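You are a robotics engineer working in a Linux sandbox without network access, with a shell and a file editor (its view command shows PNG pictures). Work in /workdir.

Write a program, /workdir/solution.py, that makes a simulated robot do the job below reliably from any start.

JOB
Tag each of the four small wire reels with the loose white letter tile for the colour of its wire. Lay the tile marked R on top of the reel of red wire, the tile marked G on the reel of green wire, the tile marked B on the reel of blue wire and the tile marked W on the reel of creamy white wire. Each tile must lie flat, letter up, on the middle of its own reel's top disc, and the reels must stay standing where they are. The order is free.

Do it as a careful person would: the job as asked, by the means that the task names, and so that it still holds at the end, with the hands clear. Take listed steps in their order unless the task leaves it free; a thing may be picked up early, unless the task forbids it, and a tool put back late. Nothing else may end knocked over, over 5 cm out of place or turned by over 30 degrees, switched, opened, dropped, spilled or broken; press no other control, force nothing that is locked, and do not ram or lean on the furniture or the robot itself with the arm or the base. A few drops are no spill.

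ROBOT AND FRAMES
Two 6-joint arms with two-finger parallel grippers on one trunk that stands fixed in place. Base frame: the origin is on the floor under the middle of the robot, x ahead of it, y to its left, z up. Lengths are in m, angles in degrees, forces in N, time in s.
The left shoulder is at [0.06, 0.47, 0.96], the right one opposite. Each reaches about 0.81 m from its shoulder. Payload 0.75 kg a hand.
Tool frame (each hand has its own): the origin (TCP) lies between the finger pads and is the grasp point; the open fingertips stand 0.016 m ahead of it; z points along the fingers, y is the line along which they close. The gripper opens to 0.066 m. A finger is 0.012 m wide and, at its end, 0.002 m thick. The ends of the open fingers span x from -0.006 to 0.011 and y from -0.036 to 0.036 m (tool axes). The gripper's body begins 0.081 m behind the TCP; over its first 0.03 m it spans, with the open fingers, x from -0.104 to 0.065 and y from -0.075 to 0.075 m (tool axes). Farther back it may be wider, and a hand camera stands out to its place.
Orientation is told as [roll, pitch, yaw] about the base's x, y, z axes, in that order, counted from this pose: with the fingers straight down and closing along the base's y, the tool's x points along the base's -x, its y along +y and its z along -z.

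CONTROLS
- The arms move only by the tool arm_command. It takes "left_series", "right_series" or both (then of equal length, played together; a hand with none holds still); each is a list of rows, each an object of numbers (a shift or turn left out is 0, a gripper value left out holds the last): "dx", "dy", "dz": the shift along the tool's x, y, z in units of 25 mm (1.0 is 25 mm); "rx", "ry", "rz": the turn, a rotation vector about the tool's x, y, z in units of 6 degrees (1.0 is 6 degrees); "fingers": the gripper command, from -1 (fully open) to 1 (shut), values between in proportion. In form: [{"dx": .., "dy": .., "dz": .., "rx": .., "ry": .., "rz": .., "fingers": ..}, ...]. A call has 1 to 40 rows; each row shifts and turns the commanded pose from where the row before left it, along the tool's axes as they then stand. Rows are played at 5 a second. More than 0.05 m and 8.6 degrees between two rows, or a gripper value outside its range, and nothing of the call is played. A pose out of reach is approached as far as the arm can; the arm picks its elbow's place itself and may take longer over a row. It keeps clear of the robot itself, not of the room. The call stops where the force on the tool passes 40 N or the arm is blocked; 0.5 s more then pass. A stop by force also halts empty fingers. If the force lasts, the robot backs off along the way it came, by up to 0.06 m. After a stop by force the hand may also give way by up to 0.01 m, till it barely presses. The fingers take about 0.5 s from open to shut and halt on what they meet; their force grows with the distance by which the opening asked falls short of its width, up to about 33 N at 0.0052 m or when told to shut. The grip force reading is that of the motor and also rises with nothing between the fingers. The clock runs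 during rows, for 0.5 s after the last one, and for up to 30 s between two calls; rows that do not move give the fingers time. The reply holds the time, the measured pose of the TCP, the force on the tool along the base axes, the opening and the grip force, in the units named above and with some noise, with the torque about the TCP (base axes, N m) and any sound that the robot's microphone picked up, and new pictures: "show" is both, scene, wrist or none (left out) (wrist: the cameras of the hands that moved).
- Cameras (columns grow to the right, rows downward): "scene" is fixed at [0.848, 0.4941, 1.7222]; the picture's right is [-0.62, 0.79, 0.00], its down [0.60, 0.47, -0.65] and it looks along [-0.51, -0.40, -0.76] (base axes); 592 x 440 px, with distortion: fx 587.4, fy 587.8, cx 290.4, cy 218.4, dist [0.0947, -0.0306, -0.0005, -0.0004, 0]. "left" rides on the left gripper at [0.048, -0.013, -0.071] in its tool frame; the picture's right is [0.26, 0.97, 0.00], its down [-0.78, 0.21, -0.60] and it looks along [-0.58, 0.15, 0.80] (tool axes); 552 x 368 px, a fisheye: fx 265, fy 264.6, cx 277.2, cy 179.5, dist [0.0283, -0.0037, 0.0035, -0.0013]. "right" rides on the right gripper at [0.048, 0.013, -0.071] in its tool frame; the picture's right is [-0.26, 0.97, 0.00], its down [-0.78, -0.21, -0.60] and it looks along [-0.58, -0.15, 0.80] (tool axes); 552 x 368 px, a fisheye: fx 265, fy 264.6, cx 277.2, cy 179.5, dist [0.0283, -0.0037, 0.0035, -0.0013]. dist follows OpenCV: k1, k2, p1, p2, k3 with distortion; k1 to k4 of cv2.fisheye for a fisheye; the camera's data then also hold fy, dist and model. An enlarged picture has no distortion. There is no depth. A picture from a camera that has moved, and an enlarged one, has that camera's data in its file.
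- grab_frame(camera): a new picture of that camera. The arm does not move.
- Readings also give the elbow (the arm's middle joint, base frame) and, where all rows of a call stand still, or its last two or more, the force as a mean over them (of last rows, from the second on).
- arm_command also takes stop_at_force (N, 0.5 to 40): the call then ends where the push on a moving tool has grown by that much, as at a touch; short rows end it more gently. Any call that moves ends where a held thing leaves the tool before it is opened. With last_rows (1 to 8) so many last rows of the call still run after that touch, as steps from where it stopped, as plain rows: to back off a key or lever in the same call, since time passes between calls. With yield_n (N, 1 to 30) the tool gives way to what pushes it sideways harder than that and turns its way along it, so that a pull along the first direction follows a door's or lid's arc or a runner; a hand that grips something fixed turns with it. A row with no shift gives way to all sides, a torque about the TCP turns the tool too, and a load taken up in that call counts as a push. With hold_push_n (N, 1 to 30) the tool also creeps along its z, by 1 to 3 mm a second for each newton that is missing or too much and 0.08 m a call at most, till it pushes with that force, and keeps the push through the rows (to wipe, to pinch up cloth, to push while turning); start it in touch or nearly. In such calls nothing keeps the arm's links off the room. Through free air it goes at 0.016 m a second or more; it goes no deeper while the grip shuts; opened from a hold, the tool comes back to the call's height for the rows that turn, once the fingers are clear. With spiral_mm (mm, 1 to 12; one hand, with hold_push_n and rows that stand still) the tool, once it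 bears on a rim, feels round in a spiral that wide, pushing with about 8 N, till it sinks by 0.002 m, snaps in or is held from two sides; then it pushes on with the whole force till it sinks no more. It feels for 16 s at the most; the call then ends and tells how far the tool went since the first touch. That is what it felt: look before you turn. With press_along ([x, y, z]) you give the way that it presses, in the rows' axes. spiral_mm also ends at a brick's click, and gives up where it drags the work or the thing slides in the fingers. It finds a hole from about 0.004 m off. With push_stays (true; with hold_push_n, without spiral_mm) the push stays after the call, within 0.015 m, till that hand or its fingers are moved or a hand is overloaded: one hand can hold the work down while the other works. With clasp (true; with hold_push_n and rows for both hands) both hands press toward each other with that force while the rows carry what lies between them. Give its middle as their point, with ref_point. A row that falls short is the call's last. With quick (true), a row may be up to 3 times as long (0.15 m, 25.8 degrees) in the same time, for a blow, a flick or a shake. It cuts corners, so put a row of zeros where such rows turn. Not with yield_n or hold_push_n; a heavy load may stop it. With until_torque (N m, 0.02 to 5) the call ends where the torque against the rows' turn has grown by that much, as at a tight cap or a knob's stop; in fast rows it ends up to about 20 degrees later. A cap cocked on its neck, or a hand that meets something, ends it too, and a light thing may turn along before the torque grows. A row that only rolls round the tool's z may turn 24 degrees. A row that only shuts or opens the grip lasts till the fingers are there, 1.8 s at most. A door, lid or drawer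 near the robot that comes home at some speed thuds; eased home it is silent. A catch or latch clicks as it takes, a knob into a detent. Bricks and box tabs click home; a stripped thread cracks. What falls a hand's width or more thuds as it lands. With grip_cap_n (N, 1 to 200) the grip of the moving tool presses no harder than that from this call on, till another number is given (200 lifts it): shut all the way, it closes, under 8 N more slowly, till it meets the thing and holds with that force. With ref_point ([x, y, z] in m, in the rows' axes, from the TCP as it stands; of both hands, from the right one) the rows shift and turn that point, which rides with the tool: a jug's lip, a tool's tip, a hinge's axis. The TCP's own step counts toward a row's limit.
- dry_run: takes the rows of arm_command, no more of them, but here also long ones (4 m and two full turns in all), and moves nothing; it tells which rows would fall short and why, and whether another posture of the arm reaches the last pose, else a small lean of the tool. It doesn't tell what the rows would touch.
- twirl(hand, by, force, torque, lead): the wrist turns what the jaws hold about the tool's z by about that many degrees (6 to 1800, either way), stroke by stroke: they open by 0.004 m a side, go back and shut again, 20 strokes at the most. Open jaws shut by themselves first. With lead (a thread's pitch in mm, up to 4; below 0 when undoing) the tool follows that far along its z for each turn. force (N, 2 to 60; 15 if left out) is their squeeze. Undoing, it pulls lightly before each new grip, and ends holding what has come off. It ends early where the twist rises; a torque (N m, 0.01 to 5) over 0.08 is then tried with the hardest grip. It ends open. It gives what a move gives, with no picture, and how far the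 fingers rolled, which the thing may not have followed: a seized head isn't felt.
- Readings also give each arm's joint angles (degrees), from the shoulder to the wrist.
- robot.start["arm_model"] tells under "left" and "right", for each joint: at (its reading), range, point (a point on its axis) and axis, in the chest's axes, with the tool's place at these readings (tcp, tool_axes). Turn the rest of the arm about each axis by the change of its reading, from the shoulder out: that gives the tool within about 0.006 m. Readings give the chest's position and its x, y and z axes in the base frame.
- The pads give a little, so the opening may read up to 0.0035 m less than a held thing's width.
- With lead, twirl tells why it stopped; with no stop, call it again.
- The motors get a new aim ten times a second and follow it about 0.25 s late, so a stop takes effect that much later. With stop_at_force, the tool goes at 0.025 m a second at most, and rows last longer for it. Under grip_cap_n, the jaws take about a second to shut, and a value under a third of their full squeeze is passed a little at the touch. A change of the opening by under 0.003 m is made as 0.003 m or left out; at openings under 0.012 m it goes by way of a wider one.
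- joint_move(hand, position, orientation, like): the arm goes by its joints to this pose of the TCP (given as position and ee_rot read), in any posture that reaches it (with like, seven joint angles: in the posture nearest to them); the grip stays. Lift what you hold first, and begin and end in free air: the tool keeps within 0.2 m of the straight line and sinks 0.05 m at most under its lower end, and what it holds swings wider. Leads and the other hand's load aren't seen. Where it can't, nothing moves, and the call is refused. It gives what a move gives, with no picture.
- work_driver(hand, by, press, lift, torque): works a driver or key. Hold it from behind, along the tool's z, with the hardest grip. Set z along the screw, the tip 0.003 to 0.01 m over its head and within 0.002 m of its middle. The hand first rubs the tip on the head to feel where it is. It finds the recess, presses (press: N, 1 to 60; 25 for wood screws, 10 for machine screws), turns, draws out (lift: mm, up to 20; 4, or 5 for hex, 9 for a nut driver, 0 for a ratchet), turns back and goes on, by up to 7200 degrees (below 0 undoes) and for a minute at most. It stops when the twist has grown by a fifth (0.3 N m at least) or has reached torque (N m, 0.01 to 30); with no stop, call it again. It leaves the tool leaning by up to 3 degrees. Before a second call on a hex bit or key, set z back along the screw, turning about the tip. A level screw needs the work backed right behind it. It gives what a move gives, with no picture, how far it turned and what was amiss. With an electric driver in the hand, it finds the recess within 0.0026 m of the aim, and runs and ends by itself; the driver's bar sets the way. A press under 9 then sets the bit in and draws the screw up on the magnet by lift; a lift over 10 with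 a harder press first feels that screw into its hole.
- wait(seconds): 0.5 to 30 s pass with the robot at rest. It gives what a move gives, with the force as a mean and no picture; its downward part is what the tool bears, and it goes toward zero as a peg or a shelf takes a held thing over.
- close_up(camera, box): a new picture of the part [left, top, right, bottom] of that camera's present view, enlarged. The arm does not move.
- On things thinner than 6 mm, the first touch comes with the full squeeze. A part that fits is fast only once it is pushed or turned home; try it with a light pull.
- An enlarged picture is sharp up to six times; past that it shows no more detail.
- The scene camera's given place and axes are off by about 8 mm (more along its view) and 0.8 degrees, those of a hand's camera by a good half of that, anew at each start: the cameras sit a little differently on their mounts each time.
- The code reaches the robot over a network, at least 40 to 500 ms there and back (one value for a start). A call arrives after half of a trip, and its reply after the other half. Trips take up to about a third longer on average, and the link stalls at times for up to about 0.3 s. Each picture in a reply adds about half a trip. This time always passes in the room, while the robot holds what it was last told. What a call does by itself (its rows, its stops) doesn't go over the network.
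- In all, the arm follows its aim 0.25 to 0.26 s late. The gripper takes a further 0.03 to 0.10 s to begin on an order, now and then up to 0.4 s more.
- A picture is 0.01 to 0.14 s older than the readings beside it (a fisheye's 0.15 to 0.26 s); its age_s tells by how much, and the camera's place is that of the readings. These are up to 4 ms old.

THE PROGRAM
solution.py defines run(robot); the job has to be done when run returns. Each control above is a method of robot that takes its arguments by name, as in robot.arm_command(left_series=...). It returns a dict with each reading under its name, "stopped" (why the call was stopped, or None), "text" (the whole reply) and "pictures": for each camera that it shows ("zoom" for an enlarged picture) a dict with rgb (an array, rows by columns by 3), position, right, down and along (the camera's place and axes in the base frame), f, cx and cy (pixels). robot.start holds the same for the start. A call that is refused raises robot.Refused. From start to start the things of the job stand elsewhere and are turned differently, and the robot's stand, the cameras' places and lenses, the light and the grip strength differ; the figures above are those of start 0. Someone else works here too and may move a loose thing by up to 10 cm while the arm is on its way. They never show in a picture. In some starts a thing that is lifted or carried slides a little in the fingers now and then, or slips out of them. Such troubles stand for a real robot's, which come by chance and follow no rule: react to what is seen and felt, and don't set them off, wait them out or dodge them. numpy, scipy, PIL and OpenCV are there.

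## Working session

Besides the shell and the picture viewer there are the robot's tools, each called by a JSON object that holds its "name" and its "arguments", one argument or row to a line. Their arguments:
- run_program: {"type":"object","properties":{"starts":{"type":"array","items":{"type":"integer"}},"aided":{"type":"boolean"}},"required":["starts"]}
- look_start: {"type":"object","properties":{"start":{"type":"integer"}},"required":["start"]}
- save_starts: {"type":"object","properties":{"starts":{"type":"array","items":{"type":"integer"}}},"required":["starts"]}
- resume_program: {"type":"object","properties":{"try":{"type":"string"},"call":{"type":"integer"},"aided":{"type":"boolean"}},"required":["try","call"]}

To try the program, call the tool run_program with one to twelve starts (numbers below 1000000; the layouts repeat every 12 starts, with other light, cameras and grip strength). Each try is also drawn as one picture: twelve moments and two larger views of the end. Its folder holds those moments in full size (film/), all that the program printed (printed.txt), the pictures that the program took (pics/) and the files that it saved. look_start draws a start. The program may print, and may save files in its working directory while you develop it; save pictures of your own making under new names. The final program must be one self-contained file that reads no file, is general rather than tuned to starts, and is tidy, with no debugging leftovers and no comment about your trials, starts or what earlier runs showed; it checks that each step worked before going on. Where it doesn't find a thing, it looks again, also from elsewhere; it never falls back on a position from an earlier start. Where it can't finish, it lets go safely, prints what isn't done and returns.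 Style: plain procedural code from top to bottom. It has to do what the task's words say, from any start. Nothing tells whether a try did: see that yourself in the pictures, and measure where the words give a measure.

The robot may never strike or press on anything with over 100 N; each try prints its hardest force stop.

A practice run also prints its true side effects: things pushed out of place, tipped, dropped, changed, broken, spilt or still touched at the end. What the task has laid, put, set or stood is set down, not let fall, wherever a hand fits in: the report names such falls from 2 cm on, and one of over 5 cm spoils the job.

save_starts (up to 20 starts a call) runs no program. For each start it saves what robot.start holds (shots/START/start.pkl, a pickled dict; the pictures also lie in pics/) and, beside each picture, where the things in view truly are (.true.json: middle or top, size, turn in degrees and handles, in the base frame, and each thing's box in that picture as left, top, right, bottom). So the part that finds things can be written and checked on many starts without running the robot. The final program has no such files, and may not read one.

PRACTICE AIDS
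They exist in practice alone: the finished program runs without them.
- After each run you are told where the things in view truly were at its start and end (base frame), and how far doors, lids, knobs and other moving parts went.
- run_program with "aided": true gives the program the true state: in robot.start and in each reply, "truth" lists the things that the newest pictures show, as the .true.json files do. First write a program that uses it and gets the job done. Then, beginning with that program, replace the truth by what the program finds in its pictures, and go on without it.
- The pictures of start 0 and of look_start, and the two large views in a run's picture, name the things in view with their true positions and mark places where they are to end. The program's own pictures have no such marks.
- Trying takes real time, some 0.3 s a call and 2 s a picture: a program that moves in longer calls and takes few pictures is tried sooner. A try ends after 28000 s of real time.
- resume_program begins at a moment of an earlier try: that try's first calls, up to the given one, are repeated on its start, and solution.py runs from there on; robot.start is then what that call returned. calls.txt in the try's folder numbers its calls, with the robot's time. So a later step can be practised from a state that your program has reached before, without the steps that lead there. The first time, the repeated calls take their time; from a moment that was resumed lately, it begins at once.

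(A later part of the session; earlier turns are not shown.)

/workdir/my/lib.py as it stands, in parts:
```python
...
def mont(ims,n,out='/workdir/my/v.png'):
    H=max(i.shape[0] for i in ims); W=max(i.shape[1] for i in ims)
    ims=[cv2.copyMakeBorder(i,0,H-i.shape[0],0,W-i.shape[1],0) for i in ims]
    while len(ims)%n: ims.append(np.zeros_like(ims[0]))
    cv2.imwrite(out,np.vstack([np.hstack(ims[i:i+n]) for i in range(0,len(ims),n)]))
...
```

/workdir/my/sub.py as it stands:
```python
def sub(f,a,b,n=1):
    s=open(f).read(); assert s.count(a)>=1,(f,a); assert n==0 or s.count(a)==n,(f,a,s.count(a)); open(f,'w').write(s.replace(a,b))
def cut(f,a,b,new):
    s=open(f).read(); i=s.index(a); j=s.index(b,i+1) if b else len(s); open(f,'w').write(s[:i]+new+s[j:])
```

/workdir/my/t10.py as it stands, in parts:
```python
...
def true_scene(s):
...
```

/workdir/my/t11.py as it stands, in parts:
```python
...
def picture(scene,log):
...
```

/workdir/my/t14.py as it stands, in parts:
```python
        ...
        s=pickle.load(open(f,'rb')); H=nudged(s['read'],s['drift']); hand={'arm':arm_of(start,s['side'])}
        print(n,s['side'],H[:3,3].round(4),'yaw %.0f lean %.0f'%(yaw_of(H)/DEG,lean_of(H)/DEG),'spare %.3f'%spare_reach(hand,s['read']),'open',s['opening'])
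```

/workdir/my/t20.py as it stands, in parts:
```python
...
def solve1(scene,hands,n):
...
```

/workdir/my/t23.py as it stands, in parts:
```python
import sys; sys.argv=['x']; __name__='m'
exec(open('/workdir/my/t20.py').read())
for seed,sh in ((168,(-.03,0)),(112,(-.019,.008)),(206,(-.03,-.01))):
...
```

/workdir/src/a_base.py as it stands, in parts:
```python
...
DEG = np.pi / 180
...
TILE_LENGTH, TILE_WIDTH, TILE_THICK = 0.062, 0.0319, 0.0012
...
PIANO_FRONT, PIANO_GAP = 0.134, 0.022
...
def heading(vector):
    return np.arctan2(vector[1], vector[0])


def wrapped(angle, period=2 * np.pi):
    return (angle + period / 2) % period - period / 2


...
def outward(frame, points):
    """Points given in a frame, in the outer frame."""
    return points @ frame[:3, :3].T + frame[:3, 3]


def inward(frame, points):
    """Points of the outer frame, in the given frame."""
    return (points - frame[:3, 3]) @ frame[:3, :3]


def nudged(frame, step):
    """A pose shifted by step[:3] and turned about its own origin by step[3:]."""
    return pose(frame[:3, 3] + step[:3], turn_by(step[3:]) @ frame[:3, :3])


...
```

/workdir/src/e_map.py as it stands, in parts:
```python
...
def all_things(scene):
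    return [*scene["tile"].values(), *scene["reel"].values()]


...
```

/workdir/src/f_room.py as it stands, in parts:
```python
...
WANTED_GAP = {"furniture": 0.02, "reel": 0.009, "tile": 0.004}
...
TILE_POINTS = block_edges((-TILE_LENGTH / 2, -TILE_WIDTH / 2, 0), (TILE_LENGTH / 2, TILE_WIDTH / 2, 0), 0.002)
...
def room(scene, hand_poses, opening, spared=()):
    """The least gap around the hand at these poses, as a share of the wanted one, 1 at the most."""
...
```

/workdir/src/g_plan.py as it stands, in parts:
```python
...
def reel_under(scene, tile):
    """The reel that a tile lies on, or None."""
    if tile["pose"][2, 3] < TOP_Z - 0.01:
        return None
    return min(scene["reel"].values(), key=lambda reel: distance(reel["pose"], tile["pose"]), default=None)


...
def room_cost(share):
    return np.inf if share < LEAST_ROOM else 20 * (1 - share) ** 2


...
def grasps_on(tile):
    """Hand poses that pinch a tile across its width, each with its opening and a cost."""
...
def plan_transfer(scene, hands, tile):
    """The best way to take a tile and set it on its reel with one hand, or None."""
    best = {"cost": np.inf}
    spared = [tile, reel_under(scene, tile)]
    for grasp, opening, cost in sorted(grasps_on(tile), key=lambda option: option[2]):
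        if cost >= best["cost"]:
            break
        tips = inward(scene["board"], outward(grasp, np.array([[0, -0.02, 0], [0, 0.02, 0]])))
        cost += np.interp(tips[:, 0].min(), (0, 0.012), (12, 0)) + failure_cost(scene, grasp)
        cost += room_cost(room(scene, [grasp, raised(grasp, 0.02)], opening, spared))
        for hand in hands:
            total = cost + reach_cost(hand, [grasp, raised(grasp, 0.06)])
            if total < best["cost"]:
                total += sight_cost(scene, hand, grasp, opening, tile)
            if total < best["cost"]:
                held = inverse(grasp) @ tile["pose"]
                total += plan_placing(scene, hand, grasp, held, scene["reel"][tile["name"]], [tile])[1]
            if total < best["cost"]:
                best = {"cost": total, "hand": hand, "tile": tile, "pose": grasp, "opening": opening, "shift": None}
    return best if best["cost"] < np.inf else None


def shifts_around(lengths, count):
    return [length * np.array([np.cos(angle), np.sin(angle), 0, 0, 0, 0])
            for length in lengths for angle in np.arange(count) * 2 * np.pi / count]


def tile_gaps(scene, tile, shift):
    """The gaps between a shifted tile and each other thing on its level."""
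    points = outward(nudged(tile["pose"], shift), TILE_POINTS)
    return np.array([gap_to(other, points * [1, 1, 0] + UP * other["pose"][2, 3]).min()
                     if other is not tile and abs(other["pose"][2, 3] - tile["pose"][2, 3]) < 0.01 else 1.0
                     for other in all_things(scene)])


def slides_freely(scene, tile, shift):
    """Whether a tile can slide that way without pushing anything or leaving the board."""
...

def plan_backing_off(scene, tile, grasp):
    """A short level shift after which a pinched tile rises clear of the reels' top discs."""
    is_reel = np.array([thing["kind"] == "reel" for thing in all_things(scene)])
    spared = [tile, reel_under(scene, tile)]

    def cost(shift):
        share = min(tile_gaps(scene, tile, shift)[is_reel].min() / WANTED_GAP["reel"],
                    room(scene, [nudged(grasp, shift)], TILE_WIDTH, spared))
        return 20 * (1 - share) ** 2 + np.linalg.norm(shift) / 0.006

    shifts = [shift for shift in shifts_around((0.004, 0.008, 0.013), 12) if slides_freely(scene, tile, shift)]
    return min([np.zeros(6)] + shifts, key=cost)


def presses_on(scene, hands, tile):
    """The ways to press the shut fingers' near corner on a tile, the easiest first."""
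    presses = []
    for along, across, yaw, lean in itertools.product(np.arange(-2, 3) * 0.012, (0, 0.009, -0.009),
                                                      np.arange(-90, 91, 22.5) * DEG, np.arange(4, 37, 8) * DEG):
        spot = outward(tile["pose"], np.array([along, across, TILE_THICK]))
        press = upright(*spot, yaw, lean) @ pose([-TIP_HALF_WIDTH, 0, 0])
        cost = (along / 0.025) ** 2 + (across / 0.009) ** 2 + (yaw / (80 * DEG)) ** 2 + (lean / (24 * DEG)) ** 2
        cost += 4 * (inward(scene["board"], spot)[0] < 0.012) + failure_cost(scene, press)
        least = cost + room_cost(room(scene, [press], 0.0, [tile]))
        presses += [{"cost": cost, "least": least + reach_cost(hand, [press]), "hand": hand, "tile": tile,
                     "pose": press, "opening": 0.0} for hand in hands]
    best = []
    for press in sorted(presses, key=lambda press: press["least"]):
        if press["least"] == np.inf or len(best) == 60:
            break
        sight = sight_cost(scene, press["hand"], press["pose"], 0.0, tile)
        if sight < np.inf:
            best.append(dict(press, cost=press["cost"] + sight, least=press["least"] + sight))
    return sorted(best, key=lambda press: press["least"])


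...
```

```bash
cd /workdir; cat src/c_find.py src/e_map.py; grep -c "held 0 " runs/0*/log.txt | grep -v ":0"
```

```text
# ------------------------------------------------------------------ finding tiles and reels

NAMES = "RGBW"
CELL, SEARCH_X = 0.002, (0.22, 0.60)
# The letters as strokes, in mm from the tile's middle: to the right, upward.
STROKES = {
    "R": [[(-5.9, -21), (-5.9, 20.7), (0.5, 20.7), (4.3, 18.5), (5.9, 13), (5.9, 8.5), (4.3, 3),
           (0.5, 0.8), (-5.9, 0.8)], [(1.8, 0), (6, -21)]],
    "G": [[(6, 10), (5.8, 14), (4, 19), (0, 20.6), (-4, 19), (-6, 13), (-6.4, 0), (-6, -13),
           (-4, -18.5), (0, -20.3), (4, -17.5), (6.3, -12)], [(6.6, -20.5), (6.4, -2.4), (2, -2.4)]],
    "B": [[(-5.9, 1.5), (0.5, 1.5), (4, 3.5), (5.7, 8), (5.9, 13), (4.4, 18.5), (0.5, 20.7),
           (-5.9, 20.7), (-5.9, -20.5), (1, -20.5), (5, -18.3), (6.8, -13), (6.8, -8), (4.8, -1.5),
           (0.5, 1.5)]],
    "W": [[(-11.4, 21.5), (-6.3, -21), (-0.3, 21.5), (6.1, -21), (10.8, 21.5)]],
}
# The wire's colour as shares of red, green and blue.
WIRE_COLOURS = {"R": (0.67, 0.20, 0.13), "G": (0.25, 0.48, 0.27), "B": (0.21, 0.30, 0.49),
                "W": (0.38, 0.34, 0.28)}
ON_THE_LEVEL = np.array([0.02, 0.02, 0, 0, 0, 0.3])


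def tile_face(name):
    """The tile's brightness on a 0.25 mm grid, 80 mm square: rows along its x, columns along its y."""
    face = np.full((321, 321), 110, np.uint8)
    face[36:285, 96:225] = 255
    for stroke in STROKES[name]:
        points = np.array([(160 - 4 * right, 160 + 4 * up) for right, up in stroke])
        cv2.polylines(face, [np.round(points).astype(np.int32)], False, 30, 13 if name == "W" else 15)
    return face.astype(np.float32) / 255


FACES = {name: tile_face(name) for name in NAMES}


def face_at(face, points):
    return sample(face, points[..., 1::-1] * 4000 + 160)


def tile_patterns():
    """For each turn of a tile: the window it fills on the search grid, and each letter's pattern."""
    steps = np.arange(-20, 21) * CELL
    grid = np.stack(np.broadcast_arrays(steps[:, None], steps[None], 0.0), axis=-1)
    blurred = {name: cv2.GaussianBlur(face, (0, 0), 6) for name, face in FACES.items()}
    for yaw in np.arange(0, 360, 10) * DEG:
        local = grid @ turn_by(UP * yaw)
        window = ((abs(local[..., 0]) < TILE_LENGTH / 2 + 0.004)
                  & (abs(local[..., 1]) < TILE_WIDTH / 2 + 0.004)).astype(np.float32)
        patterns = {}
        for name, face in blurred.items():
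            values = face_at(face, local)
            values = (values - values[window > 0].mean()) * window
            patterns[name] = (values / np.linalg.norm(values)).astype(np.float32)
        yield yaw, window, patterns


TILE_PATTERNS = list(tile_patterns())


def correlate(image, kernel):
    return cv2.filter2D(image, -1, kernel.astype(np.float32), borderType=cv2.BORDER_REPLICATE)


def peaks(scores, least, apart):
    """The cells of the highest scores, best first, so many cells apart."""
    scores = scores.astype(np.float32)
    while scores.max() > least:
        row, column = np.unravel_index(scores.argmax(), scores.shape)
        yield row, column
        cv2.circle(scores, (int(column), int(row)), apart, -1, -1)


def spot_tiles(view, z, xs, ys, reels):
    image, valid = from_above(view, z + TILE_THICK, xs, ys, reels)
    white, weight = whiteness(image) * valid, valid.astype(np.float32)
    around = cv2.GaussianBlur(white, (0, 0), 10) / (cv2.GaussianBlur(weight, (0, 0), 10) + 1e-4)
    white = cv2.GaussianBlur(np.where(valid, white, around), (0, 0), 0.6)
    best = np.zeros(white.shape, np.float32)
    yaws = np.zeros(white.shape)
    for yaw, window, patterns in TILE_PATTERNS:
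        count = window.sum()
        spread = correlate(white ** 2, window) - correlate(white, window) ** 2 / count
        score = np.max([correlate(white, pattern) for pattern in patterns.values()], axis=0)
        score /= np.sqrt(np.maximum(spread, 0) + count * 7 ** 2)
        yaws[score > best] = yaw
        best = np.maximum(best, score)
    return [{"kind": "tile", "pose": flat_pose(xs[row], ys[column], z, yaws[row, column]),
             "score": best[row, column], "slack": ON_THE_LEVEL}
            for row, column in peaks(best * valid, 0.45, 13)]


def spot_reels(view, xs, ys):
    steps = np.arange(-22, 23) * CELL
    offsets = np.stack(np.broadcast_arrays(steps[:, None], steps[None]), axis=-1)
    ring = np.exp(-0.5 * ((np.linalg.norm(offsets, axis=-1) - REEL_RADIUS) / 0.003) ** 2)
    kernel = unit(offsets) * (ring / ring.sum())[..., None]
    score = 0
    for z, weight in ((TOP_Z, 1.0), (BOARD_Z + DISC_THICK / 2, 0.7)):
        image, valid = from_above(view, z, xs, ys)
        level = cv2.GaussianBlur(np.log(image.max(axis=2) + 20), (0, 0), 0.8)
        slope = np.stack(np.gradient(level), axis=-1)
        slope *= (valid / np.maximum(np.linalg.norm(slope, axis=-1), 0.1))[..., None]
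        score = score + weight * sum(correlate(slope[..., k].copy(), kernel[..., k]) for k in (0, 1))
    return [{"kind": "reel", "pose": flat_pose(xs[row], ys[column], BOARD_Z),
             "score": score[row, column], "slack": ON_THE_LEVEL}
            for row, column in peaks(score, 0.3, 28)]


def read_letter(view, tile, reels):
    """The letter on a fitted tile, or None; turns the tile's frame so that x points up the letter."""
    local = np.array([(x, y, TILE_THICK) for x in np.linspace(-0.027, 0.027, 46)
                      for y in np.linspace(-0.0135, 0.0135, 24)])
    points = outward(tile["pose"], local)
    pixels = project(view, points)
    seen = in_sight(view, pixels) & ~screened(view, points, reels)
    if seen.mean() < 0.6:
        return None
    shading = np.linalg.qr(local[seen])[0]

    def pattern(values):
        return unit(values - shading @ (shading.T @ values))

    shown = pattern(sample(view["blue"], pixels[seen]))
    likeness = {(name, way): shown @ pattern(face_at(FACES[name], way * local[seen]))
                for name, way in itertools.product(NAMES, (1, -1))}
    name, way = max(likeness, key=likeness.get)
    rival = max(value for (other, _), value in likeness.items() if other != name)
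    if likeness[name, way] < max(0.6, rival + 0.06):
        return None
    tile["pose"] = tile["pose"] @ np.diag([way, way, 1, 1])
    return name


def wire_colour(view, reel, reels):
    """The name of the colour of a fitted reel's wire, or None where too little of it shows."""
    eye = inward(reel["pose"], view["pose"][:3, 3])
    local = np.array([(np.cos(angle) * WIRE_RADIUS, np.sin(angle) * WIRE_RADIUS, height)
                      for angle in heading(eye) + np.linspace(-0.8, 0.8, 15)
                      for height in np.linspace(0.009, 0.031, 8)])
    pixels = project(view, outward(reel["pose"], local))
    seen = in_sight(view, pixels)
    seen &= ~screened(view, outward(reel["pose"], local * [1.02, 1.02, 1] + UP * 0.005), reels)
    if seen.sum() < 25 or np.linalg.norm(eye[:2]) - WIRE_RADIUS < 0.2 * eye[2]:
        return None
    colour = np.array([np.median(sample(view["rgb"][:, :, k], pixels[seen])) for k in range(3)])
    gaps = {name: np.linalg.norm(colour / colour.sum() - shares) for name, shares in WIRE_COLOURS.items()}
    name, rival = sorted(gaps, key=gaps.get)[:2]
    clear = gaps[name] < min(0.16, 0.6 * gaps[rival]) and colour.max() > (95 if name == "W" else 30)
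    return name if clear else None


def well_matched(thing, pinned=9):
    return thing["match"] > (0.7 if thing["kind"] == "tile" else 0.55) and thing["pinned"] >= pinned


def coincide(first, second, eye):
    """Whether two sightings can only be one and the same thing."""
    if first["kind"] != second["kind"]:
        return False
    if first["kind"] == "reel":
        return distance(first["pose"], second["pose"]) < 1.8 * REEL_RADIUS
    return np.linalg.norm(np.cross(unit(first["pose"][:3, 3] - eye), second["pose"][:3, 3] - eye)) < 0.015


def find_things(view, tilt_slack, known):
    """All tiles and reels that a picture shows; corrects the camera's height and tilt by them.

    A known thing that the search misses is also looked for where it last was.
    """
    eye = view["pose"][:3, 3]
    half = min(0.3, 0.08 + eye[2] - BOARD_Z)
    xs, ys = np.arange(*SEARCH_X, CELL), np.arange(eye[1] - half, eye[1] + half, CELL)
    reels, known_reels = spot_reels(view, xs, ys), [thing for thing in known if thing["kind"] == "reel"]
    tiles = spot_tiles(view, BOARD_Z, xs, ys, known_reels)
    tiles += [tile for tile in spot_tiles(view, TOP_Z, xs, ys, [])
              if any(distance(tile["pose"], reel["pose"]) < REEL_RADIUS for reel in reels + known_reels)]
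    rounds = [(reels + sorted(tiles, key=lambda tile: -tile["score"]), [0.006, 0.005, 0.004, 0.003, 0.002, 0.001]),
              ([dict(thing, slack=ON_THE_LEVEL / 5) for thing in known], [0.005, 0.003, 0.002, 0.001]),
              ([], [0.001])]
    things = []
    for guesses, reaches in rounds:
        for guess in guesses:
            if not any(coincide(guess, thing, eye) for thing in things):
                things.append(guess)
        fit_outlines(view, np.array([0, 0, tilt_slack / 4, tilt_slack, tilt_slack, 0]), things, reaches)
        things = [thing for thing in things if well_matched(thing)]
    reels = [thing for thing in things if thing["kind"] == "reel"]
    for thing in things:
        thing["name"] = (read_letter if thing["kind"] == "tile" else wire_colour)(view, thing, reels)
    return things


def find_mount(views, given_mount, opening):
    """Where a camera truly sits on its hand, from the fingertips in its pictures, or None.

    The fingers are dark and stay put in the pictures, so the brightest value that each pixel
    ever has shows them against a light ground.
    """
    view = dict(views[0], pose=given_mount, bright=np.max([view["bright"] for view in views], axis=0))
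    view["hidden"] = np.zeros_like(view["hidden"])
    fingers = {"kind": "fingers", "pose": np.eye(4), "opening": opening, "slack": np.zeros(6)}
    local, _, across = outline(view, fingers, [])
    soft = cv2.GaussianBlur(np.log(view["bright"] + 20), (0, 0), 2)
    steps = np.arange(-0.03, 0.0301, 0.002)
    shifts = np.array(list(itertools.product(steps, steps[6:-6], steps)))
    pixels = project(view, local[None] - shifts[:, None])
    contrast = np.mean(sample(soft, pixels + 3 * across) - sample(soft, pixels - 3 * across), axis=1)
    view["pose"] = nudged(given_mount, np.r_[shifts[contrast.argmax()], 0, 0, 0])
    fit_outlines(view, np.array([0.01] * 3 + [0.25 * DEG] * 3), [fingers],
                 [0.003, 0.002, 0.002, 0.001, 0.0005, 0.0005])
    return view["pose"] if fingers["match"] > 0.7 else None


# ------------------------------------------------------------------ the map

def new_scene():
    """What is known of the room.

    It holds tiles and reels by name, each reading of a wire's colour with its place, the board's
    frame, the y at which the light box begins, the things that a whole search did not find, and
    the hand poses at which attempts failed.
    """
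    return {"tile": {}, "reel": {}, "colours": [], "board": None, "box": None, "lost": [], "failed": []}


def all_things(scene):
    return [*scene["tile"].values(), *scene["reel"].values()]


def is_seen(scene, kind, name):
    return name in scene[kind] and scene[kind][name]["seen"]


def same_place(first, second, within):
    step = step_between(first["pose"], second["pose"])
    swing = wrapped(step[5], np.pi) * TILE_LENGTH / 2 if first["kind"] == "tile" else 0
    return np.linalg.norm([*step[:3], swing]) < within


def counterpart(scene, thing):
    """The thing on the map that a sighting stands for, or None."""
    if thing["name"]:
        return scene[thing["kind"]].get(thing["name"])
    return next((known for known in scene[thing["kind"]].values() if same_place(known, thing, 0.012)), None)


def level_change(about, shift_and_turn):
    """The transform that turns about a point and then shifts, on the level."""
    x, y, turn = shift_and_turn
    return flat_pose(about[0] + x, about[1] + y, 0, turn) @ flat_pose(-about[0], -about[1], 0)


def align_to_map(scene, view, things, slack):
    """Shifts and turns a view and its things on the level, so that they agree with the map.

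    Things that disagree with the rest have been moved, and get no say.
    """
    eye = view["pose"][:3, 3]
    slopes, misses = [], []
    for thing in things:
        known = counterpart(scene, thing)
        if known:
            x, y, _ = thing["pose"][:3, 3] - eye
            step = step_between(thing["pose"], known["pose"])
            lever = 0.03 if thing["kind"] == "tile" else 0
            slopes.append([[1, 0, -y], [0, 1, x], [0, 0, lever]])
            misses.append([step[0], step[1], lever * wrapped(step[5], np.pi)])
    if not slopes:
        return
    slopes, misses, change = np.array(slopes), np.array(misses), np.zeros(3)
    prior = np.diag([slack ** -2, slack ** -2, (5 * slack) ** -2])
    for spread in np.geomspace(2.5 * slack, 0.002, 12):
        trust = 1 / (1 + np.sum((misses - slopes @ change) ** 2, axis=1) / spread ** 2) ** 2 * (3 / spread) ** 2
        change = np.linalg.solve(np.einsum("n,nij,nik->jk", trust, slopes, slopes) + prior,
                                 np.einsum("n,nij,ni->j", trust, slopes, misses))
    for body in [view] + things:
        body["pose"] = level_change(eye, change) @ body["pose"]


def usual_colour(scene, reel):
    """Records a reel's colour, and gives the one that was read most often at its place."""
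    if reel["name"]:
        scene["colours"].append((reel["name"], reel["pose"]))
    names = [name for name, place in scene["colours"] if distance(place, reel["pose"]) < 0.025]
    return max(names, key=names.count, default=None)


def enter_on_map(scene, view, things):
    """Puts sightings on the map, unless it holds the same place from a much clearer one."""
    for thing in things:
        kind = thing["kind"]
        if kind == "reel":
            thing["name"] = usual_colour(scene, thing)
        known = counterpart(scene, thing)
        away = np.linalg.norm(thing["pose"][:3, 3] - view["pose"][:3, 3])
        thing["quality"] = thing["pinned"] / away ** 2
        unmoved = known and same_place(known, thing, np.clip(0.09 * (away - 0.14), 0.0025, 0.012))
        if unmoved and thing["quality"] < 0.7 * known["quality"]:
            known["seen"] = True
        elif thing["name"] or known:
            thing.update(name=thing["name"] or known["name"], seen=True)
            scene[kind] = {name: other for name, other in scene[kind].items() if not same_place(other, thing, 0.012)}
            scene[kind][thing["name"]] = thing


def take_in(scene, hand, view, slack):
    """Finds the things in a view, learns from them where the hand is, and updates the map."""
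    place_view(scene, hand, view)
    things = find_things(view, 4 * slack, all_things(scene))
    if things:
        align_to_map(scene, view, things, slack)
        learn_drift(hand, view)
        enter_on_map(scene, view, things)
    return things


def anchor_map(scene, sightings):
    """Shifts and turns the map, so that the hands stood about where their motors say."""
    on_map = np.array([(view["pose"] @ inverse(hand["mount"]))[:2, 3] for hand, view in sightings])
    by_motors = np.array([view["read"][:2, 3] for _, view in sightings])
    middle, spokes = on_map.mean(axis=0), on_map - on_map.mean(axis=0)
    turn = np.sum(spokes[:, ::-1] * [-1, 1] * (by_motors - on_map)) / (np.sum(spokes ** 2) + 0.002)
    change = level_change(middle, [*(by_motors - on_map).mean(axis=0), turn])
    for body in all_things(scene) + [view for _, view in sightings]:
        body["pose"] = change @ body["pose"]
    for hand, view in sightings:
        learn_drift(hand, view)


def measure_furniture(scene, views):
    """Finds the board's front edge, and how far to the right the board is free of the light box."""
    xs, ys = np.arange(*SEARCH_X, CELL), np.arange(-0.45, 0.4, CELL)
    layers = [from_above(view, BOARD_Z, xs, ys) for view in views]
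    colours = np.array([image for image, _ in layers])
    valid = np.array([seen & (abs(ys - view["pose"][1, 3]) < 0.2) for (_, seen), view in zip(layers, views)])
    wood = np.clip(colours[..., 1] - 0.6 * colours[..., 2], 0, None) * valid
    rise = np.sum((np.roll(wood, -2, axis=1) - np.roll(wood, 2, axis=1))
                  * (np.roll(valid, -2, axis=1) & np.roll(valid, 2, axis=1)), axis=0)
    rise /= np.maximum(valid.sum(axis=0), 1)

    def along(image, x, slope):
        return map_coordinates(image, [(x + slope * ys - xs[0]) / CELL, np.arange(len(ys))], order=1)

    lines = itertools.product(xs[5:-70], np.arange(-0.04, 0.041, 0.005))
    edge, slope = max(lines, key=lambda line: along(rise, *line)[ys > -0.1].sum())
    scene["board"] = flat_pose(edge, 0, BOARD_Z, -slope)
    warmth = np.max((colours[..., 0] - colours[..., 2]) / (colours.sum(axis=-1) + 60) * valid, axis=0)
    strip = np.median([along(warmth, edge + depth, slope) for depth in np.arange(0.1, 0.13, CELL)], axis=0)
    free = [ys[strip > 0.7 * np.median(strip)].min() + 3 * CELL]
    for reel in scene["reel"].values():
        x, y, _ = inward(scene["board"], reel["pose"][:3, 3])
        free += [y - np.sqrt(REEL_RADIUS ** 2 - max(BOX_FRONT - x, 0) ** 2)] if x > BOX_FRONT - REEL_RADIUS else []
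    scene["box"] = min(free)

runs/013_start107/log.txt:2
runs/016_start130/log.txt:5
```

```bash
cd /workdir; cat src/b_vision.py; cat my/t10.py | sed -n 1,40p; sed -n '/def picture/,/^def solve(scene/p' my/t11.py; cat my/sub.py
```

```text
# ------------------------------------------------------------------ pictures

def whiteness(rgb):
    """A channel in which a tile stands out from the yellow board, even where it lies in shadow."""
    return np.maximum(1.4 * rgb[:, :, 1:].min(axis=2) - 0.7 * rgb[:, :, 0] + 10, 0)


def view_of(picture):
    """A picture with its lens, and the camera's pose as the motors read it."""
    axes = np.column_stack([picture["right"], picture["down"], picture["along"]])
    rgb = cv2.GaussianBlur(picture["rgb"].astype(np.float32), (0, 0), 0.6)
    return {"rgb": rgb, "blue": rgb[:, :, 2].copy(), "bright": rgb.max(axis=2), "white": whiteness(rgb),
            "focal": np.array([picture["f"], picture["fy"]]),
            "centre": np.array([picture["cx"], picture["cy"]]), "dist": picture["dist"],
            "pose": pose(picture["position"], Rotation.from_matrix(axes).as_matrix()),
            "hidden": np.zeros(rgb.shape[:2], np.uint8), "board": None}


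def project(view, points):
    """The pixels at which the fisheye shows these points."""
    local = inward(view["pose"], points)
    off_axis = np.hypot(local[..., 0], local[..., 1]) + 1e-12
    angle = np.minimum(np.arctan2(off_axis, local[..., 2]), 1.6)
    scale = angle * np.polyval([*view["dist"][3::-1], 1], angle ** 2) / off_axis
    return local[..., :2] * scale[..., None] * view["focal"] + view["centre"]


def sample(image, pixels):
    return map_coordinates(image, [pixels[..., 1], pixels[..., 0]], order=1, mode="nearest")


def in_sight(view, pixels):
    """Which pixels lie in the picture, inside the lens's circle and clear of the hand."""
    rows, columns = view["hidden"].shape
    u, v = pixels[..., 0], pixels[..., 1]
    seen = (u > 3) & (v > 3) & (u < columns - 4) & (v < rows - 4)
    seen &= np.linalg.norm((pixels - view["centre"]) / view["focal"], axis=-1) < 1.05
    return seen & (view["hidden"][np.clip(v, 0, rows - 1).astype(int),
                                  np.clip(u, 0, columns - 1).astype(int)] == 0)


def hide(view, points, margin=3):
    """Marks what lies behind a convex body, given by points on it, as hidden."""
    ahead = points[inward(view["pose"], points)[:, 2] > 0.004]
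    if len(ahead) > 2:
        hull = cv2.convexHull(np.clip(project(view, ahead), -5000, 5000).astype(np.int32))
        cv2.fillConvexPoly(view["hidden"], hull, 1)
        cv2.polylines(view["hidden"], [hull], True, 1, 2 * margin)


def finger_section(height, opening, side):
    """The four corners of a finger's cross-section at this height above its end."""
    near = TIP_HALF_WIDTH + FLARE_NEAR * height + np.clip(height - 0.047, 0, 0.01)
    far = -TIP_HALF_WIDTH - FLARE_FAR * min(height, 0.07)
    inner = opening / 2 + FLARE_IN * min(height, 0.07)
    outer = opening / 2 + TIP_THICK + FLARE_OUT * min(height, 0.058)
    return np.array([[x, side * y, -height] for x in (near, far) for y in (inner, outer)])


def hide_fingers(view, hand_pose, opening):
    heights = [0, 0.015, 0.03, 0.047, 0.057, 0.07, 0.089]
    for side in (-1, 1):
        for low, high in zip(heights, heights[1:]):
            slab = np.vstack([finger_section(h, opening, side) for h in (low, high)])
            between = ((slab[:, None] + slab[None]) / 2).reshape(-1, 3)
            hide(view, outward(hand_pose, between))


def screened(view, points, reels):
    """Which points the piano or one of the reels hides from the camera."""
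    eye = view["pose"][:3, 3]

    def passing(height):
        share = (BOARD_Z + height - points[..., 2]) / (eye[2] - points[..., 2])
        return points + np.maximum(share, 0)[..., None] * (eye - points), share > 1e-4

    hidden = np.zeros(points.shape[:-1], bool)
    if view["board"] is not None:
        hidden |= inward(view["board"], passing(PIANO_GAP)[0])[..., 0] > PIANO_FRONT
    levels = [(DISC_THICK, REEL_RADIUS), (REEL_HEIGHT - DISC_THICK, REEL_RADIUS),
              (REEL_HEIGHT, REEL_RADIUS)] + [(h, WIRE_RADIUS) for h in (0.012, 0.021, 0.03)]
    for height, radius in levels:
        crossing, below = passing(height)
        for reel in reels:
            hidden |= below & (np.linalg.norm(crossing[..., :2] - reel["pose"][:2, 3], axis=-1) < radius)
    return hidden


def from_above(view, z, xs, ys, reels=()):
    """The picture laid onto the level z, rows along x and columns along y, and where it is valid."""
    grid = np.stack(np.broadcast_arrays(xs[:, None], ys[None], z), axis=-1)
    pixels = project(view, grid).astype(np.float32)
    return (cv2.remap(view["rgb"], pixels, None, cv2.INTER_LINEAR),
            in_sight(view, pixels) & ~screened(view, grid, reels))


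# ------------------------------------------------------------------ fitting outlines

def plate_outline(eye, rim, normals, low, high):
    """A flat plate's outline: its lower edge where the side faces the eye, else its upper edge."""
    facing = np.sum((eye[:2] - rim) * normals, axis=1) > 0
    normals = np.c_[normals, np.zeros(len(rim))]
    return np.c_[rim, np.where(facing, low, high)], np.cross(UP, normals), normals


def tile_outline(eye):
    rim, normals = [], []
    for side in (-1, 1):
        rim += [(x, side * TILE_WIDTH / 2) for x in np.linspace(-0.029, 0.029, 30)]
        rim += [(side * TILE_LENGTH / 2, y) for y in np.linspace(-0.014, 0.014, 18)]
        normals += [(0, side)] * 30 + [(side, 0)] * 18
    return plate_outline(eye, np.array(rim), np.array(normals), 0, TILE_THICK)


def reel_outline(eye):
    angles = np.linspace(0, 2 * np.pi, 72, endpoint=False)
    normals = np.c_[np.cos(angles), np.sin(angles)]
    discs = [plate_outline(eye, REEL_RADIUS * normals, normals, top - DISC_THICK, top)
             for top in (DISC_THICK, REEL_HEIGHT)]
    return tuple(np.vstack(parts) for parts in zip(*discs))


def fingers_outline(eye, opening):
    """The straight edges that bound the fingers' ends as the hand's camera sees them."""
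    points, tangents, normals = [], [], []
    for side in (-1, 1):
        near_in, near_out, far_in, _ = finger_section(0, opening, side)
        up_near_in, up_near_out, up_far_in, _ = finger_section(0.028, opening, side)
        edges = [(near_out, up_near_out, 16, (0, side, 0)), (near_in, near_out, 3, (0, 0, 1))]
        if side * eye[1] < opening / 2 - eye[2] * FLARE_IN:
            edges += [(near_in, far_in, 8, (0, -side, 0)), (far_in, up_far_in, 12, (0, -side, 0))]
        else:
            edges += [(near_in, up_near_in, 12, (0, -side, 0))]
        for start, end, count, normal in edges:
            points += list(np.linspace(start, end, count + 2)[1:-1])
            tangents += [unit(end - start)] * count
            normals += [normal] * count
    return np.array(points), np.array(tangents), np.array(normals, float)


def outline(view, thing, reels):
    """The visible outline: points in the thing's frame, their pixels and outward pixel normals."""
    eye = inward(thing["pose"], view["pose"][:3, 3])
    if thing["kind"] == "fingers":
        local, tangents, normals = fingers_outline(eye, thing["opening"])
    else:
        local, tangents, normals = (tile_outline if thing["kind"] == "tile" else reel_outline)(eye)
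    pixels, ahead, beside = (project(view, outward(thing["pose"], local + shift))
                             for shift in (0, 1e-4 * tangents, 1e-4 * normals))
    across = unit((ahead - pixels)[:, ::-1] * [1, -1])
    across *= np.sign(np.sum(across * (beside - pixels), axis=1))[:, None]
    seen = in_sight(view, pixels)
    seen &= ~screened(view, outward(thing["pose"], local + 0.0015 * normals), reels)
    return local[seen], pixels[seen], across[seen]


def find_edges(view, kind, pixels, across, reach):
    """How far along each normal the edge lies, in pixels, and whether it is a clear one."""
    offsets = np.arange(-np.ceil(reach) - 3, np.ceil(reach) + 3.1, 0.5)
    line = pixels[:, None] + offsets[None, :, None] * across[:, None]
    values = sample(view["white" if kind == "tile" else "bright"], line)
    rise = (values[:, 4:] - values[:, :-4]) * (-1 if kind == "tile" else 1)
    contrast = rise / (values[:, 4:] + values[:, :-4] + 30)
    offsets = offsets[2:-2]
    best = np.argmax(rise * np.exp(-0.5 * (offsets / reach) ** 2) * (abs(offsets) <= reach), axis=1)
    near = rise * (abs(offsets - offsets[best][:, None]) <= 2)
    weights = np.clip(near - 0.5 * near.max(axis=1, keepdims=True), 0, None)
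    found = weights @ offsets / (weights.sum(axis=1) + 1e-9)
    return found, contrast[np.arange(len(best)), best] > 0.06


def fit_outlines(view, camera_slack, things, reaches):
    """Moves the camera and the things, each within its slack, till the outlines match the picture.

    A slack holds the likely error of a pose along and about x, y and z. Each thing gets "shown",
    the number of its outline points in sight, "match", the share of them that match, and "pinned",
    the number of those that fix it in its least certain direction.
    """
    bodies = [view] + things
    starts = [body["pose"] for body in bodies]
    slack = np.maximum(np.concatenate([camera_slack] + [thing["slack"] for thing in things]), 1e-6)
    reels = [thing for thing in things if thing["kind"] == "reel"]
    for reach in reaches:
        eye = view["pose"][:3, 3]
        slopes, misses, weights = [], [], []
        for number, thing in enumerate(things, 1):
            local, pixels, across = outline(view, thing, reels)
            thing.update(shown=len(local), match=0.0, pinned=0.0)
            if len(local) < 4:
                continue
            points = outward(thing["pose"], local)
            per_metre = view["focal"][0] / np.linalg.norm(points.mean(axis=0) - eye)
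            search = max(reach * per_metre, 1.5)
            miss, clear = find_edges(view, thing["kind"], pixels, across, search)
            noise = 0.25 + (0.0003 if thing["kind"] == "reel" else 0.00005) * per_metre
            pull = np.column_stack([np.sum((project(view, points + 1e-5 * axis) - pixels) * across, axis=1)
                                    for axis in np.eye(3)]) / 1e-5
            matched = unit(pull[clear & (abs(miss) < 3 * noise), :2])
            thing["match"] = len(matched) / len(local)
            thing["pinned"] = np.linalg.eigvalsh(matched.T @ matched)[0]
            slope = np.zeros((len(points), len(slack)))
            slope[:, :6] = -np.c_[pull, np.cross(points - eye, pull)]
            slope[:, 6 * number:6 * number + 6] = np.c_[pull, np.cross(points - thing["pose"][:3, 3], pull)]
            slopes.append(slope[clear])
            misses.append(miss[clear])
            weights.append(np.tile([noise, max(noise, search / 5)], (clear.sum(), 1)))
        if not slopes:
            return
        slope, miss, (noise, spread) = np.vstack(slopes) * slack, np.concatenate(misses), np.vstack(weights).T
        gone = np.concatenate([step_between(start, body["pose"]) for start, body in zip(starts, bodies)]) / slack
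        step = np.zeros(len(slack))
        for widening in (6, 3, 2, 2):
            trust = 1 / (1 + ((miss - slope @ step) / (widening * spread)) ** 2) ** 2 / (3 * spread ** 2)
            step = np.linalg.solve(slope.T @ (slope * trust[:, None]) + np.eye(len(slack)),
                                   slope.T @ (trust * miss) - gone)
        for body, own in zip(bodies, (step * slack).reshape(-1, 6)):
            body["pose"] = nudged(body["pose"], own)

exec(open('/workdir/my/lib.py').read())
import re
def true_scene(s):
    T=truth_things(s); scene=new_scene()
    for t in T: scene[t['kind']][t['name']]=t
    g=scene['tile']['G']['pose'][:2,3]
    start=pickle.load(open(f'/workdir/shots/{s}/start.pkl','rb'))
    keys=[t for c in ['scene','left','right'] for t in json.load(open(f'/workdir/shots/{s}/pics/000_{c}.true.json'))['things'] if 'piano' in t['name'] and 'sharp' not in t['name']]
    edge=round((keys[0]['centre'][0]-0.547)/0.05)*0.05+0.335
    scene['board']=flat_pose(edge,0,BOARD_Z); scene['box']=-0.283+(0.05 if abs(g[1]-0.06)<0.02 else 0)
    hands=[dict(side=side,arm=arm_of(start,side)) for side in ('left','right')]
    for h in hands:
        h['lens']=view_of(start['pictures'][h['side']]); h['mount']=inverse(read_hand(start,h['side']))@h['lens']['pose']
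    return scene,hands
def lean_deg(p): return np.arcsin(p[2,0]*-1)/DEG
def solve(scene,hands,verbose=True):
    todo=list('RGBW'); out=[]
    while todo:
        t0=time.time(); plans=[p for p in (plan_transfer(scene,hands,scene['tile'][n]) for n in todo) if p]
        if not plans:
            out.append('NO PLAN '+''.join(todo)); break
        p=min(plans,key=lambda p:p['cost']); t=p['tile']; n=t['name']; g=p['grasp']; held=inverse(g)@t['pose']; reel=scene['reel'][n]
        goal,c=plan_placing(scene,p['hand'],g,held,reel,[t])
        pts=outward(g,hand_points(p['opening']))
        out.append('%s %s c%.1f yaw%4.0f lean%3.0f sh%3.0f op%2.0f | furn%3.0f reel%3.0f tile%3.0f spare%3.0f | place yaw%4.0f c%.1f spare%3.0f furn%3.0f t%.1f'%(n,p['hand']['side'][0],p['cost'],yaw_of(g)/DEG,lean_deg(g),1e3*inward(t['pose'],g[:3,3])[0],1e3*p['opening'],1e3*furniture_gap(scene,pts),1e3*min(gap_to(r,pts).min() for r in scene['reel'].values()),1e3*min(gap_to(r,pts).min() for r in scene['tile'].values() if r is not t),1e3*spare_reach(p['hand'],g),yaw_of(goal)/DEG,c,1e3*spare_reach(p['hand'],goal),1e3*furniture_gap(scene,outward(goal,hand_points(0.046))),time.time()-t0))
        t['pose']=goal@held; todo.remove(n)
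    return out
if __name__=='__main__':
  for s in range(12):
    try: scene,hands=true_scene(s)
    except Exception as e: print(s,'err',e); continue
    print(s,'edge',round(scene['board'][0,3],3),scene['box'],len(all_things(scene)))
    for l in solve(scene,hands): print('   ',l)
def picture(scene,log):
    im=np.full((200,760,3),255,np.uint8); b=scene['board']
    P=lambda p:np.stack([(0.42-p[...,1])*1000,190-(p[...,0]-b[0,3]+0.03)*1000],-1).astype(np.int32)
    for x in (0,.134): cv2.line(im,(0,int(160-x*1000)),(760,int(160-x*1000)),(150,150,150))
    cv2.rectangle(im,tuple(map(int,P(np.array([b[0,3]+.091,scene['box']])))),(760,0),(100,100,100),-1)
    for r in scene['reel'].values(): cv2.circle(im,tuple(map(int,P(r['pose'][:3,3]))),34,(0,0,0))
    C=np.array([[1,1,0],[1,-1,0],[-1,-1,0],[-1,1,0]])*[.031,.016,0]
    for t,p in log:
        cv2.polylines(im,[P(outward(t,C))],True,(200,0,0))
        if p:
            for side in(-1,1): 
                for h in (0,.04): cv2.polylines(im,[P(outward(p['pose'],finger_section(h,p['opening'],side)[[0,1,3,2]]))],True,(0,0,255) if p['shift'] is None else (0,160,0))
    return im
def solve(scene,hands):
def sub(f,a,b,n=1):
    s=open(f).read(); assert s.count(a)>=1,(f,a); assert n==0 or s.count(a)==n,(f,a,s.count(a)); open(f,'w').write(s.replace(a,b))
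def cut(f,a,b,new):
    s=open(f).read(); i=s.index(a); j=s.index(b,i+1) if b else len(s); open(f,'w').write(s[:i]+new+s[j:])
```

```bash
cd /workdir; cp -r src my/src_016; grep -n -B3 -A6 "held 0 " runs/013_start107/log.txt | cut -c1-170 | head -30; grep -h " held " runs/01[3-6]*/log.txt | awk '{print $3, $4, $5, $NF}' | sort -k4 -g | tail -12;  grep -h " held " runs/01[3-6]*/log.txt | awk '{print $3}' | sort -g | head -20 | tr '\n' ' '; cat my/dbg.py
```

```text
175-#240 shut 0.0312
176-#245 held 1 0 0 [0.2, -0.1, 1.2, -0.6, -0.3, -0.7] 0.5374
177-#245 look right rG:0.99/34 rR:0.74/24 [-1.9, 3.0, 1.2, -2.0, -2.3, 4.4] [1200.0, -200.0, 300.0, -183.3, -5.7, -63.0]
178:#252 held 0 -30 -0.02 [0.0, 0.0, 0.0, 0.0, 0.0, 0.0] 0.06792
179-#252 track rR:1.00/26/64 [-0.7, -2.6, -0.0, 0.2, -0.0, -0.3]
180:#254 held 0 -30 -0.02 [0.0, 0.0, 0.0, 0.0, 0.0, 0.0] 0.2626
181-#254 track rR:1.00/24/61 [0.0, -0.1, -0.2, 0.1, -0.1, -0.0]
182-#254 set [-0.9, -1.7, 4.4, 0.4, 0.0, -0.1] [-0.0209, -0.0, 0.0042]
183-#255 set down [0.9, 0.4, 0.9, -0.1, -0.0, -0.2] [-7.8, -7.3, 6.3]
184-#255 placed True 0.0312
185-#260 look right rR:0.88/42 tR^:1.00/35 [-3.4, -1.5, -3.0, -1.6, -2.1, 4.1] [800.0, -300.0, 900.0, -154.7, -45.8, -68.8]
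186-#260 MAP tG(0.429,-0.051,-0^) tB(0.416,0.115,-0^) tW(0.392,0.314,-48^) tR(0.369,-0.249,31^) rW(0.393,0.314) rB(0.413,0.116) rR(0.368,-0.250) rG(0.429,-0.050) edge 0.3
1 0 0 22.04
1 0 0 22.24
1 0 0 22.31
1 0 0 22.33
1 0 0 22.51
1 15 0 25.04
0.9833 30 0 33.79
1 30 0 35.21
1 30 0 35.35
1 30 0 35.72
0 -30 -0.02 39.11
0.7317 -30 -0.02 39.66
stopped stopped stopped stopped stopped stopped stopped stopped stopped stopped stopped stopped 0 0 0 0 0 0 0 0.7015 

import pickle
LOG = open("log.txt", "w", buffering=1)
CALLS = [0]
def fmt(v):
    if isinstance(v, np.ndarray) and v.shape == (6,): return str((v * [1e3, 1e3, 1e3, 1 / DEG, 1 / DEG, 1 / DEG]).round(1).tolist())
    if isinstance(v, np.ndarray): return str(v.round(4).tolist())
    if isinstance(v, float): return "%.4g" % v
    if isinstance(v, tuple): return "(" + " ".join(map(fmt, v)) + ")"
    return str(v)
def note(*a): print("#%d" % CALLS[0], *map(fmt, a), file=LOG)
def note_map(scene, hands):
    note("MAP", *["%s%s%s(%.3f,%.3f%s)" % (t["kind"][0], t["name"], "" if t["seen"] else "?", *t["pose"][:2, 3], ",%.0f%s" % (heading(t["pose"][:3, 0]) / DEG, "^" * int(t["pose"][2, 3] > .75)) if t["kind"] == "tile" else "") for t in all_things(scene)], "edge %.3f box %.3f" % (scene["board"][0, 3], scene["box"]))
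_play, _take_readings, _take_in, _place_view = play, take_readings, take_in, place_view
def take_readings(hand, reply):
    _take_readings(hand, reply); hand["force"] = np.array(reply[hand["side"] + "_force"])
def play(hand, aims, opening=None, rest=0, **options):
    r = _play(hand, aims, opening, rest, **options); CALLS[0] += (len(aims) + rest + 39) // 40
    if r["stopped"]: note("STOPPED", r["stopped"], "|", r.get("text","")[:300].replace("\n", " "), hand["opening"])
    elif "sound" in r or "heard" in r["text"] or "thud" in r["text"]: note("SOUND", r["text"][-200:].replace("\n", " "))
    return r
def take_in(scene, hand, view, slack):
    T = _take_in(scene, hand, view, slack)
    note("look", hand["side"], " ".join("%s%s%s:%.2f/%d" % (t["kind"][0], t["name"], "^" * int(t["pose"][2, 3] > .75), t["match"], t["pinned"]) for t in T), drift_at(hand, view["joints"]), str((hand["offsets"] / DEG).round(1).tolist()))
    return T
def place_view(scene, hand, view):
    pickle.dump(dict(read=view["read"], drift=drift_at(hand, view["joints"]), **{k: hand[k] for k in ("side", "mount", "held", "opening")}), open("state%03d.pkl" % CALLS[0], "wb"))
    return _place_view(scene, hand, view)
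```

```bash
cd /workdir; cat > my/e1.py <<'E'
exec(open('/workdir/my/sub.py').read())
f='/workdir/src/g_plan.py'
sub(f,'''    best = {"cost": np.inf}
    spared = [tile, reel_under(scene, tile)]
    for grasp, opening, cost in sorted(grasps_on(tile), key=lambda option: option[2]):
        if cost >= best["cost"]:
            break
''','''    best = {"cost": np.inf}
    spared = [tile, reel_under(scene, tile)]
    lifting_cost = room_cost(max(headroom(scene, tile, shift) for shift in ways_to_back_off(scene, tile)))
    for grasp, opening, cost in sorted(grasps_on(tile), key=lambda option: option[2]):
        cost += lifting_cost
        if cost >= best["cost"]:
            break
''')
cut(f,'def plan_backing_off','def presses_on','''def headroom(scene, tile, shift):
    """How far a shifted tile lies clear of the piano's overhang, as a share of the wanted gap, 1 at the most."""
    depth = inward(scene["board"], outward(nudged(tile["pose"], shift), TILE_POINTS))[:, 0].max()
    return min((PIANO_FRONT - depth) / 0.01, 1)


def ways_to_back_off(scene, tile):
    """The short level shifts that a pinched tile can make before it rises; the first is none."""
    yield np.zeros(6)
    yield from (shift for shift in shifts_around((0.004, 0.008, 0.013), 12) if slides_freely(scene, tile, shift))


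def plan_backing_off(scene, tile, grasp):
    """The shift after which a pinched tile rises clear of the reels' top discs and of the piano."""
    is_reel = np.array([thing["kind"] == "reel" for thing in all_things(scene)])
    spared = [tile, reel_under(scene, tile)]

    def cost(shift):
        shares = [tile_gaps(scene, tile, shift)[is_reel].min() / WANTED_GAP["reel"], headroom(scene, tile, shift),
                  room(scene, [nudged(grasp, shift)], TILE_WIDTH, spared)]
        return sum(20 * (1 - min(share, 1)) ** 2 for share in shares) + np.linalg.norm(shift) / 0.006

    return min(ways_to_back_off(scene, tile), key=cost)


''')
E
python3 my/e1.py; my/build.sh my/dbg.py
cat > my/t22.py <<'E'
exec(open('/workdir/my/t20.py').read().split("if __name__")[0])
def case(seed):
    rng=np.random.default_rng(seed); s=seed%12; scene,hands=true_scene(s)
    n=rng.choice(list('RGBW')); t=scene['tile'][n]
    for m in 'RGBW':
        if m!=n and rng.random()<.5: del scene['tile'][m]
    for _ in range(1000):
        a=rng.uniform(0,2*np.pi); sh=rng.uniform(.05,.1)*np.array([np.cos(a),np.sin(a),0,0,0,0])
        P=nudged(t['pose'],sh); pts=inward(scene['board'],outward(P,TILE_POINTS))
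        if pts[:,0].min()>0.0 and tile_gaps(scene,t,sh).min()>0.003 and not np.any((pts[:,0]>.093)&(pts[:,1]<scene['box'])): 
            if all(tile_gaps(scene,t,sh*k).min()>-1 for k in (.5,)): t['pose']=P; break
    return scene,hands,n
if __name__=='__main__':
    seeds=range(int(sys.argv[2]),int(sys.argv[3])) if sys.argv[2]!='-' else list(map(int,sys.argv[3:]))
    ims=[]; bad=[]; t0=time.time(); steps=[]; D=[]
    for seed in seeds:
        scene,hands,n=case(seed); t1=time.time()
        near=inward(scene['board'],outward(scene['tile'][n]['pose'],TILE_POINTS))[:,0].min()
        ok,out,log=solve1(scene,hands,n); steps.append(len(out)); D.append(near)
        if not ok or len(out)>3 or sys.argv[2]=='-':
            print(seed,n,'OK' if ok else 'FAIL','near %.0f'%(near*1e3),'yaw %.0f'%(wrapped(heading(log[0][0][:3,0]),np.pi)/DEG),'t%.0f'%(time.time()-t1),' | '.join(out),flush=True)
        if (not ok and near<.128) or sys.argv[2]=='-':
            ims.append(picture(scene,log)); cv2.putText(ims[-1],str(seed),(5,20),0,0.7,(0,0,0),2)
        if not ok: bad.append(seed)
    print('bad',len(bad),bad,np.bincount(steps),time.time()-t0,'near hist',np.histogram(D,np.arange(0,.2,.02))[0])
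    if ims: mont(ims[:14],2,sys.argv[1])
E
export OMP_NUM_THREADS=1 OPENBLAS_NUM_THREADS=1; (timeout 560 python3 my/t22.py my/v1.png 0 60 > my/o1.txt 2>&1 & timeout 560 python3 my/t22.py my/v2.png 60 120 > my/o2.txt 2>&1; wait); cat my/o1.txt my/o2.txt
```

```text
built 1588 lines
2 W FAIL near 112 yaw -52 t1 
7 W FAIL near 166 yaw 10 t1 
11 R FAIL near 126 yaw -12 t1 
15 W FAIL near 122 yaw 41 t1 
22 W FAIL near 122 yaw -22 t1 
27 R FAIL near 139 yaw -9 t0 
47 R FAIL near 114 yaw -12 t1 
55 W FAIL near 143 yaw 10 t1 
57 R FAIL near 117 yaw -17 t1 
59 W FAIL near 134 yaw -78 t1 
bad 10 [2, 7, 11, 15, 22, 27, 47, 55, 57, 59] [10  9 32  9] 130.52172875404358 near hist [ 2  3  6 19 13 10  5  1  1]
84 B OK near 88 yaw 0 t12 l c31.7 y-0 l20 furn18 reel13 [ -0. -12.] | l c31.1 y-0 l20 furn18 reel14 [ -0. -24.] | l c33.5 y-0 l20 furn18 reel16 [ 0. 12.] | l c16.7 y-0 l20 furn18 reel23 [-11.   5.] | l c13.0 y-0 l12 furn9 reel4 
91 B OK near 86 yaw 0 t6 l c32.3 y-0 l20 furn19 reel11 [-12.   0.] | l c11.9 y-0 l12 furn15 reel5 [-70.   0.] | l c6.6 y-0 l12 furn25 reel10 [-12.   0.] | l c2.1 y-0 l6 furn18 reel8 
110 B OK near 81 yaw 0 t4 l c32.5 y-22 l28 furn26 reel13 [ 0. 12.] | l c22.2 y-0 l20 furn23 reel13 [-9. 22.] | l c9.6 y-0 l20 furn27 reel21 [-65.  27.] | l c3.6 y-0 l18 furn58 reel10 
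112 R OK near 101 yaw 0 t4 r c38.9 y22 l36 furn17 reel6 [-22.  -9.] | r c12.7 y-0 l12 furn12 reel8 [-65. -27.] | r c5.4 y-0 l12 furn21 reel13 [-22.  -9.] | r c1.1 y-0 l6 furn19 reel12 
116 R FAIL near 136 yaw 77 t1 
bad 1 [116] [ 1 10 32 13  3  1] 174.654620885849 near hist [ 6  1  8 13 23  8  1  0  0]
```

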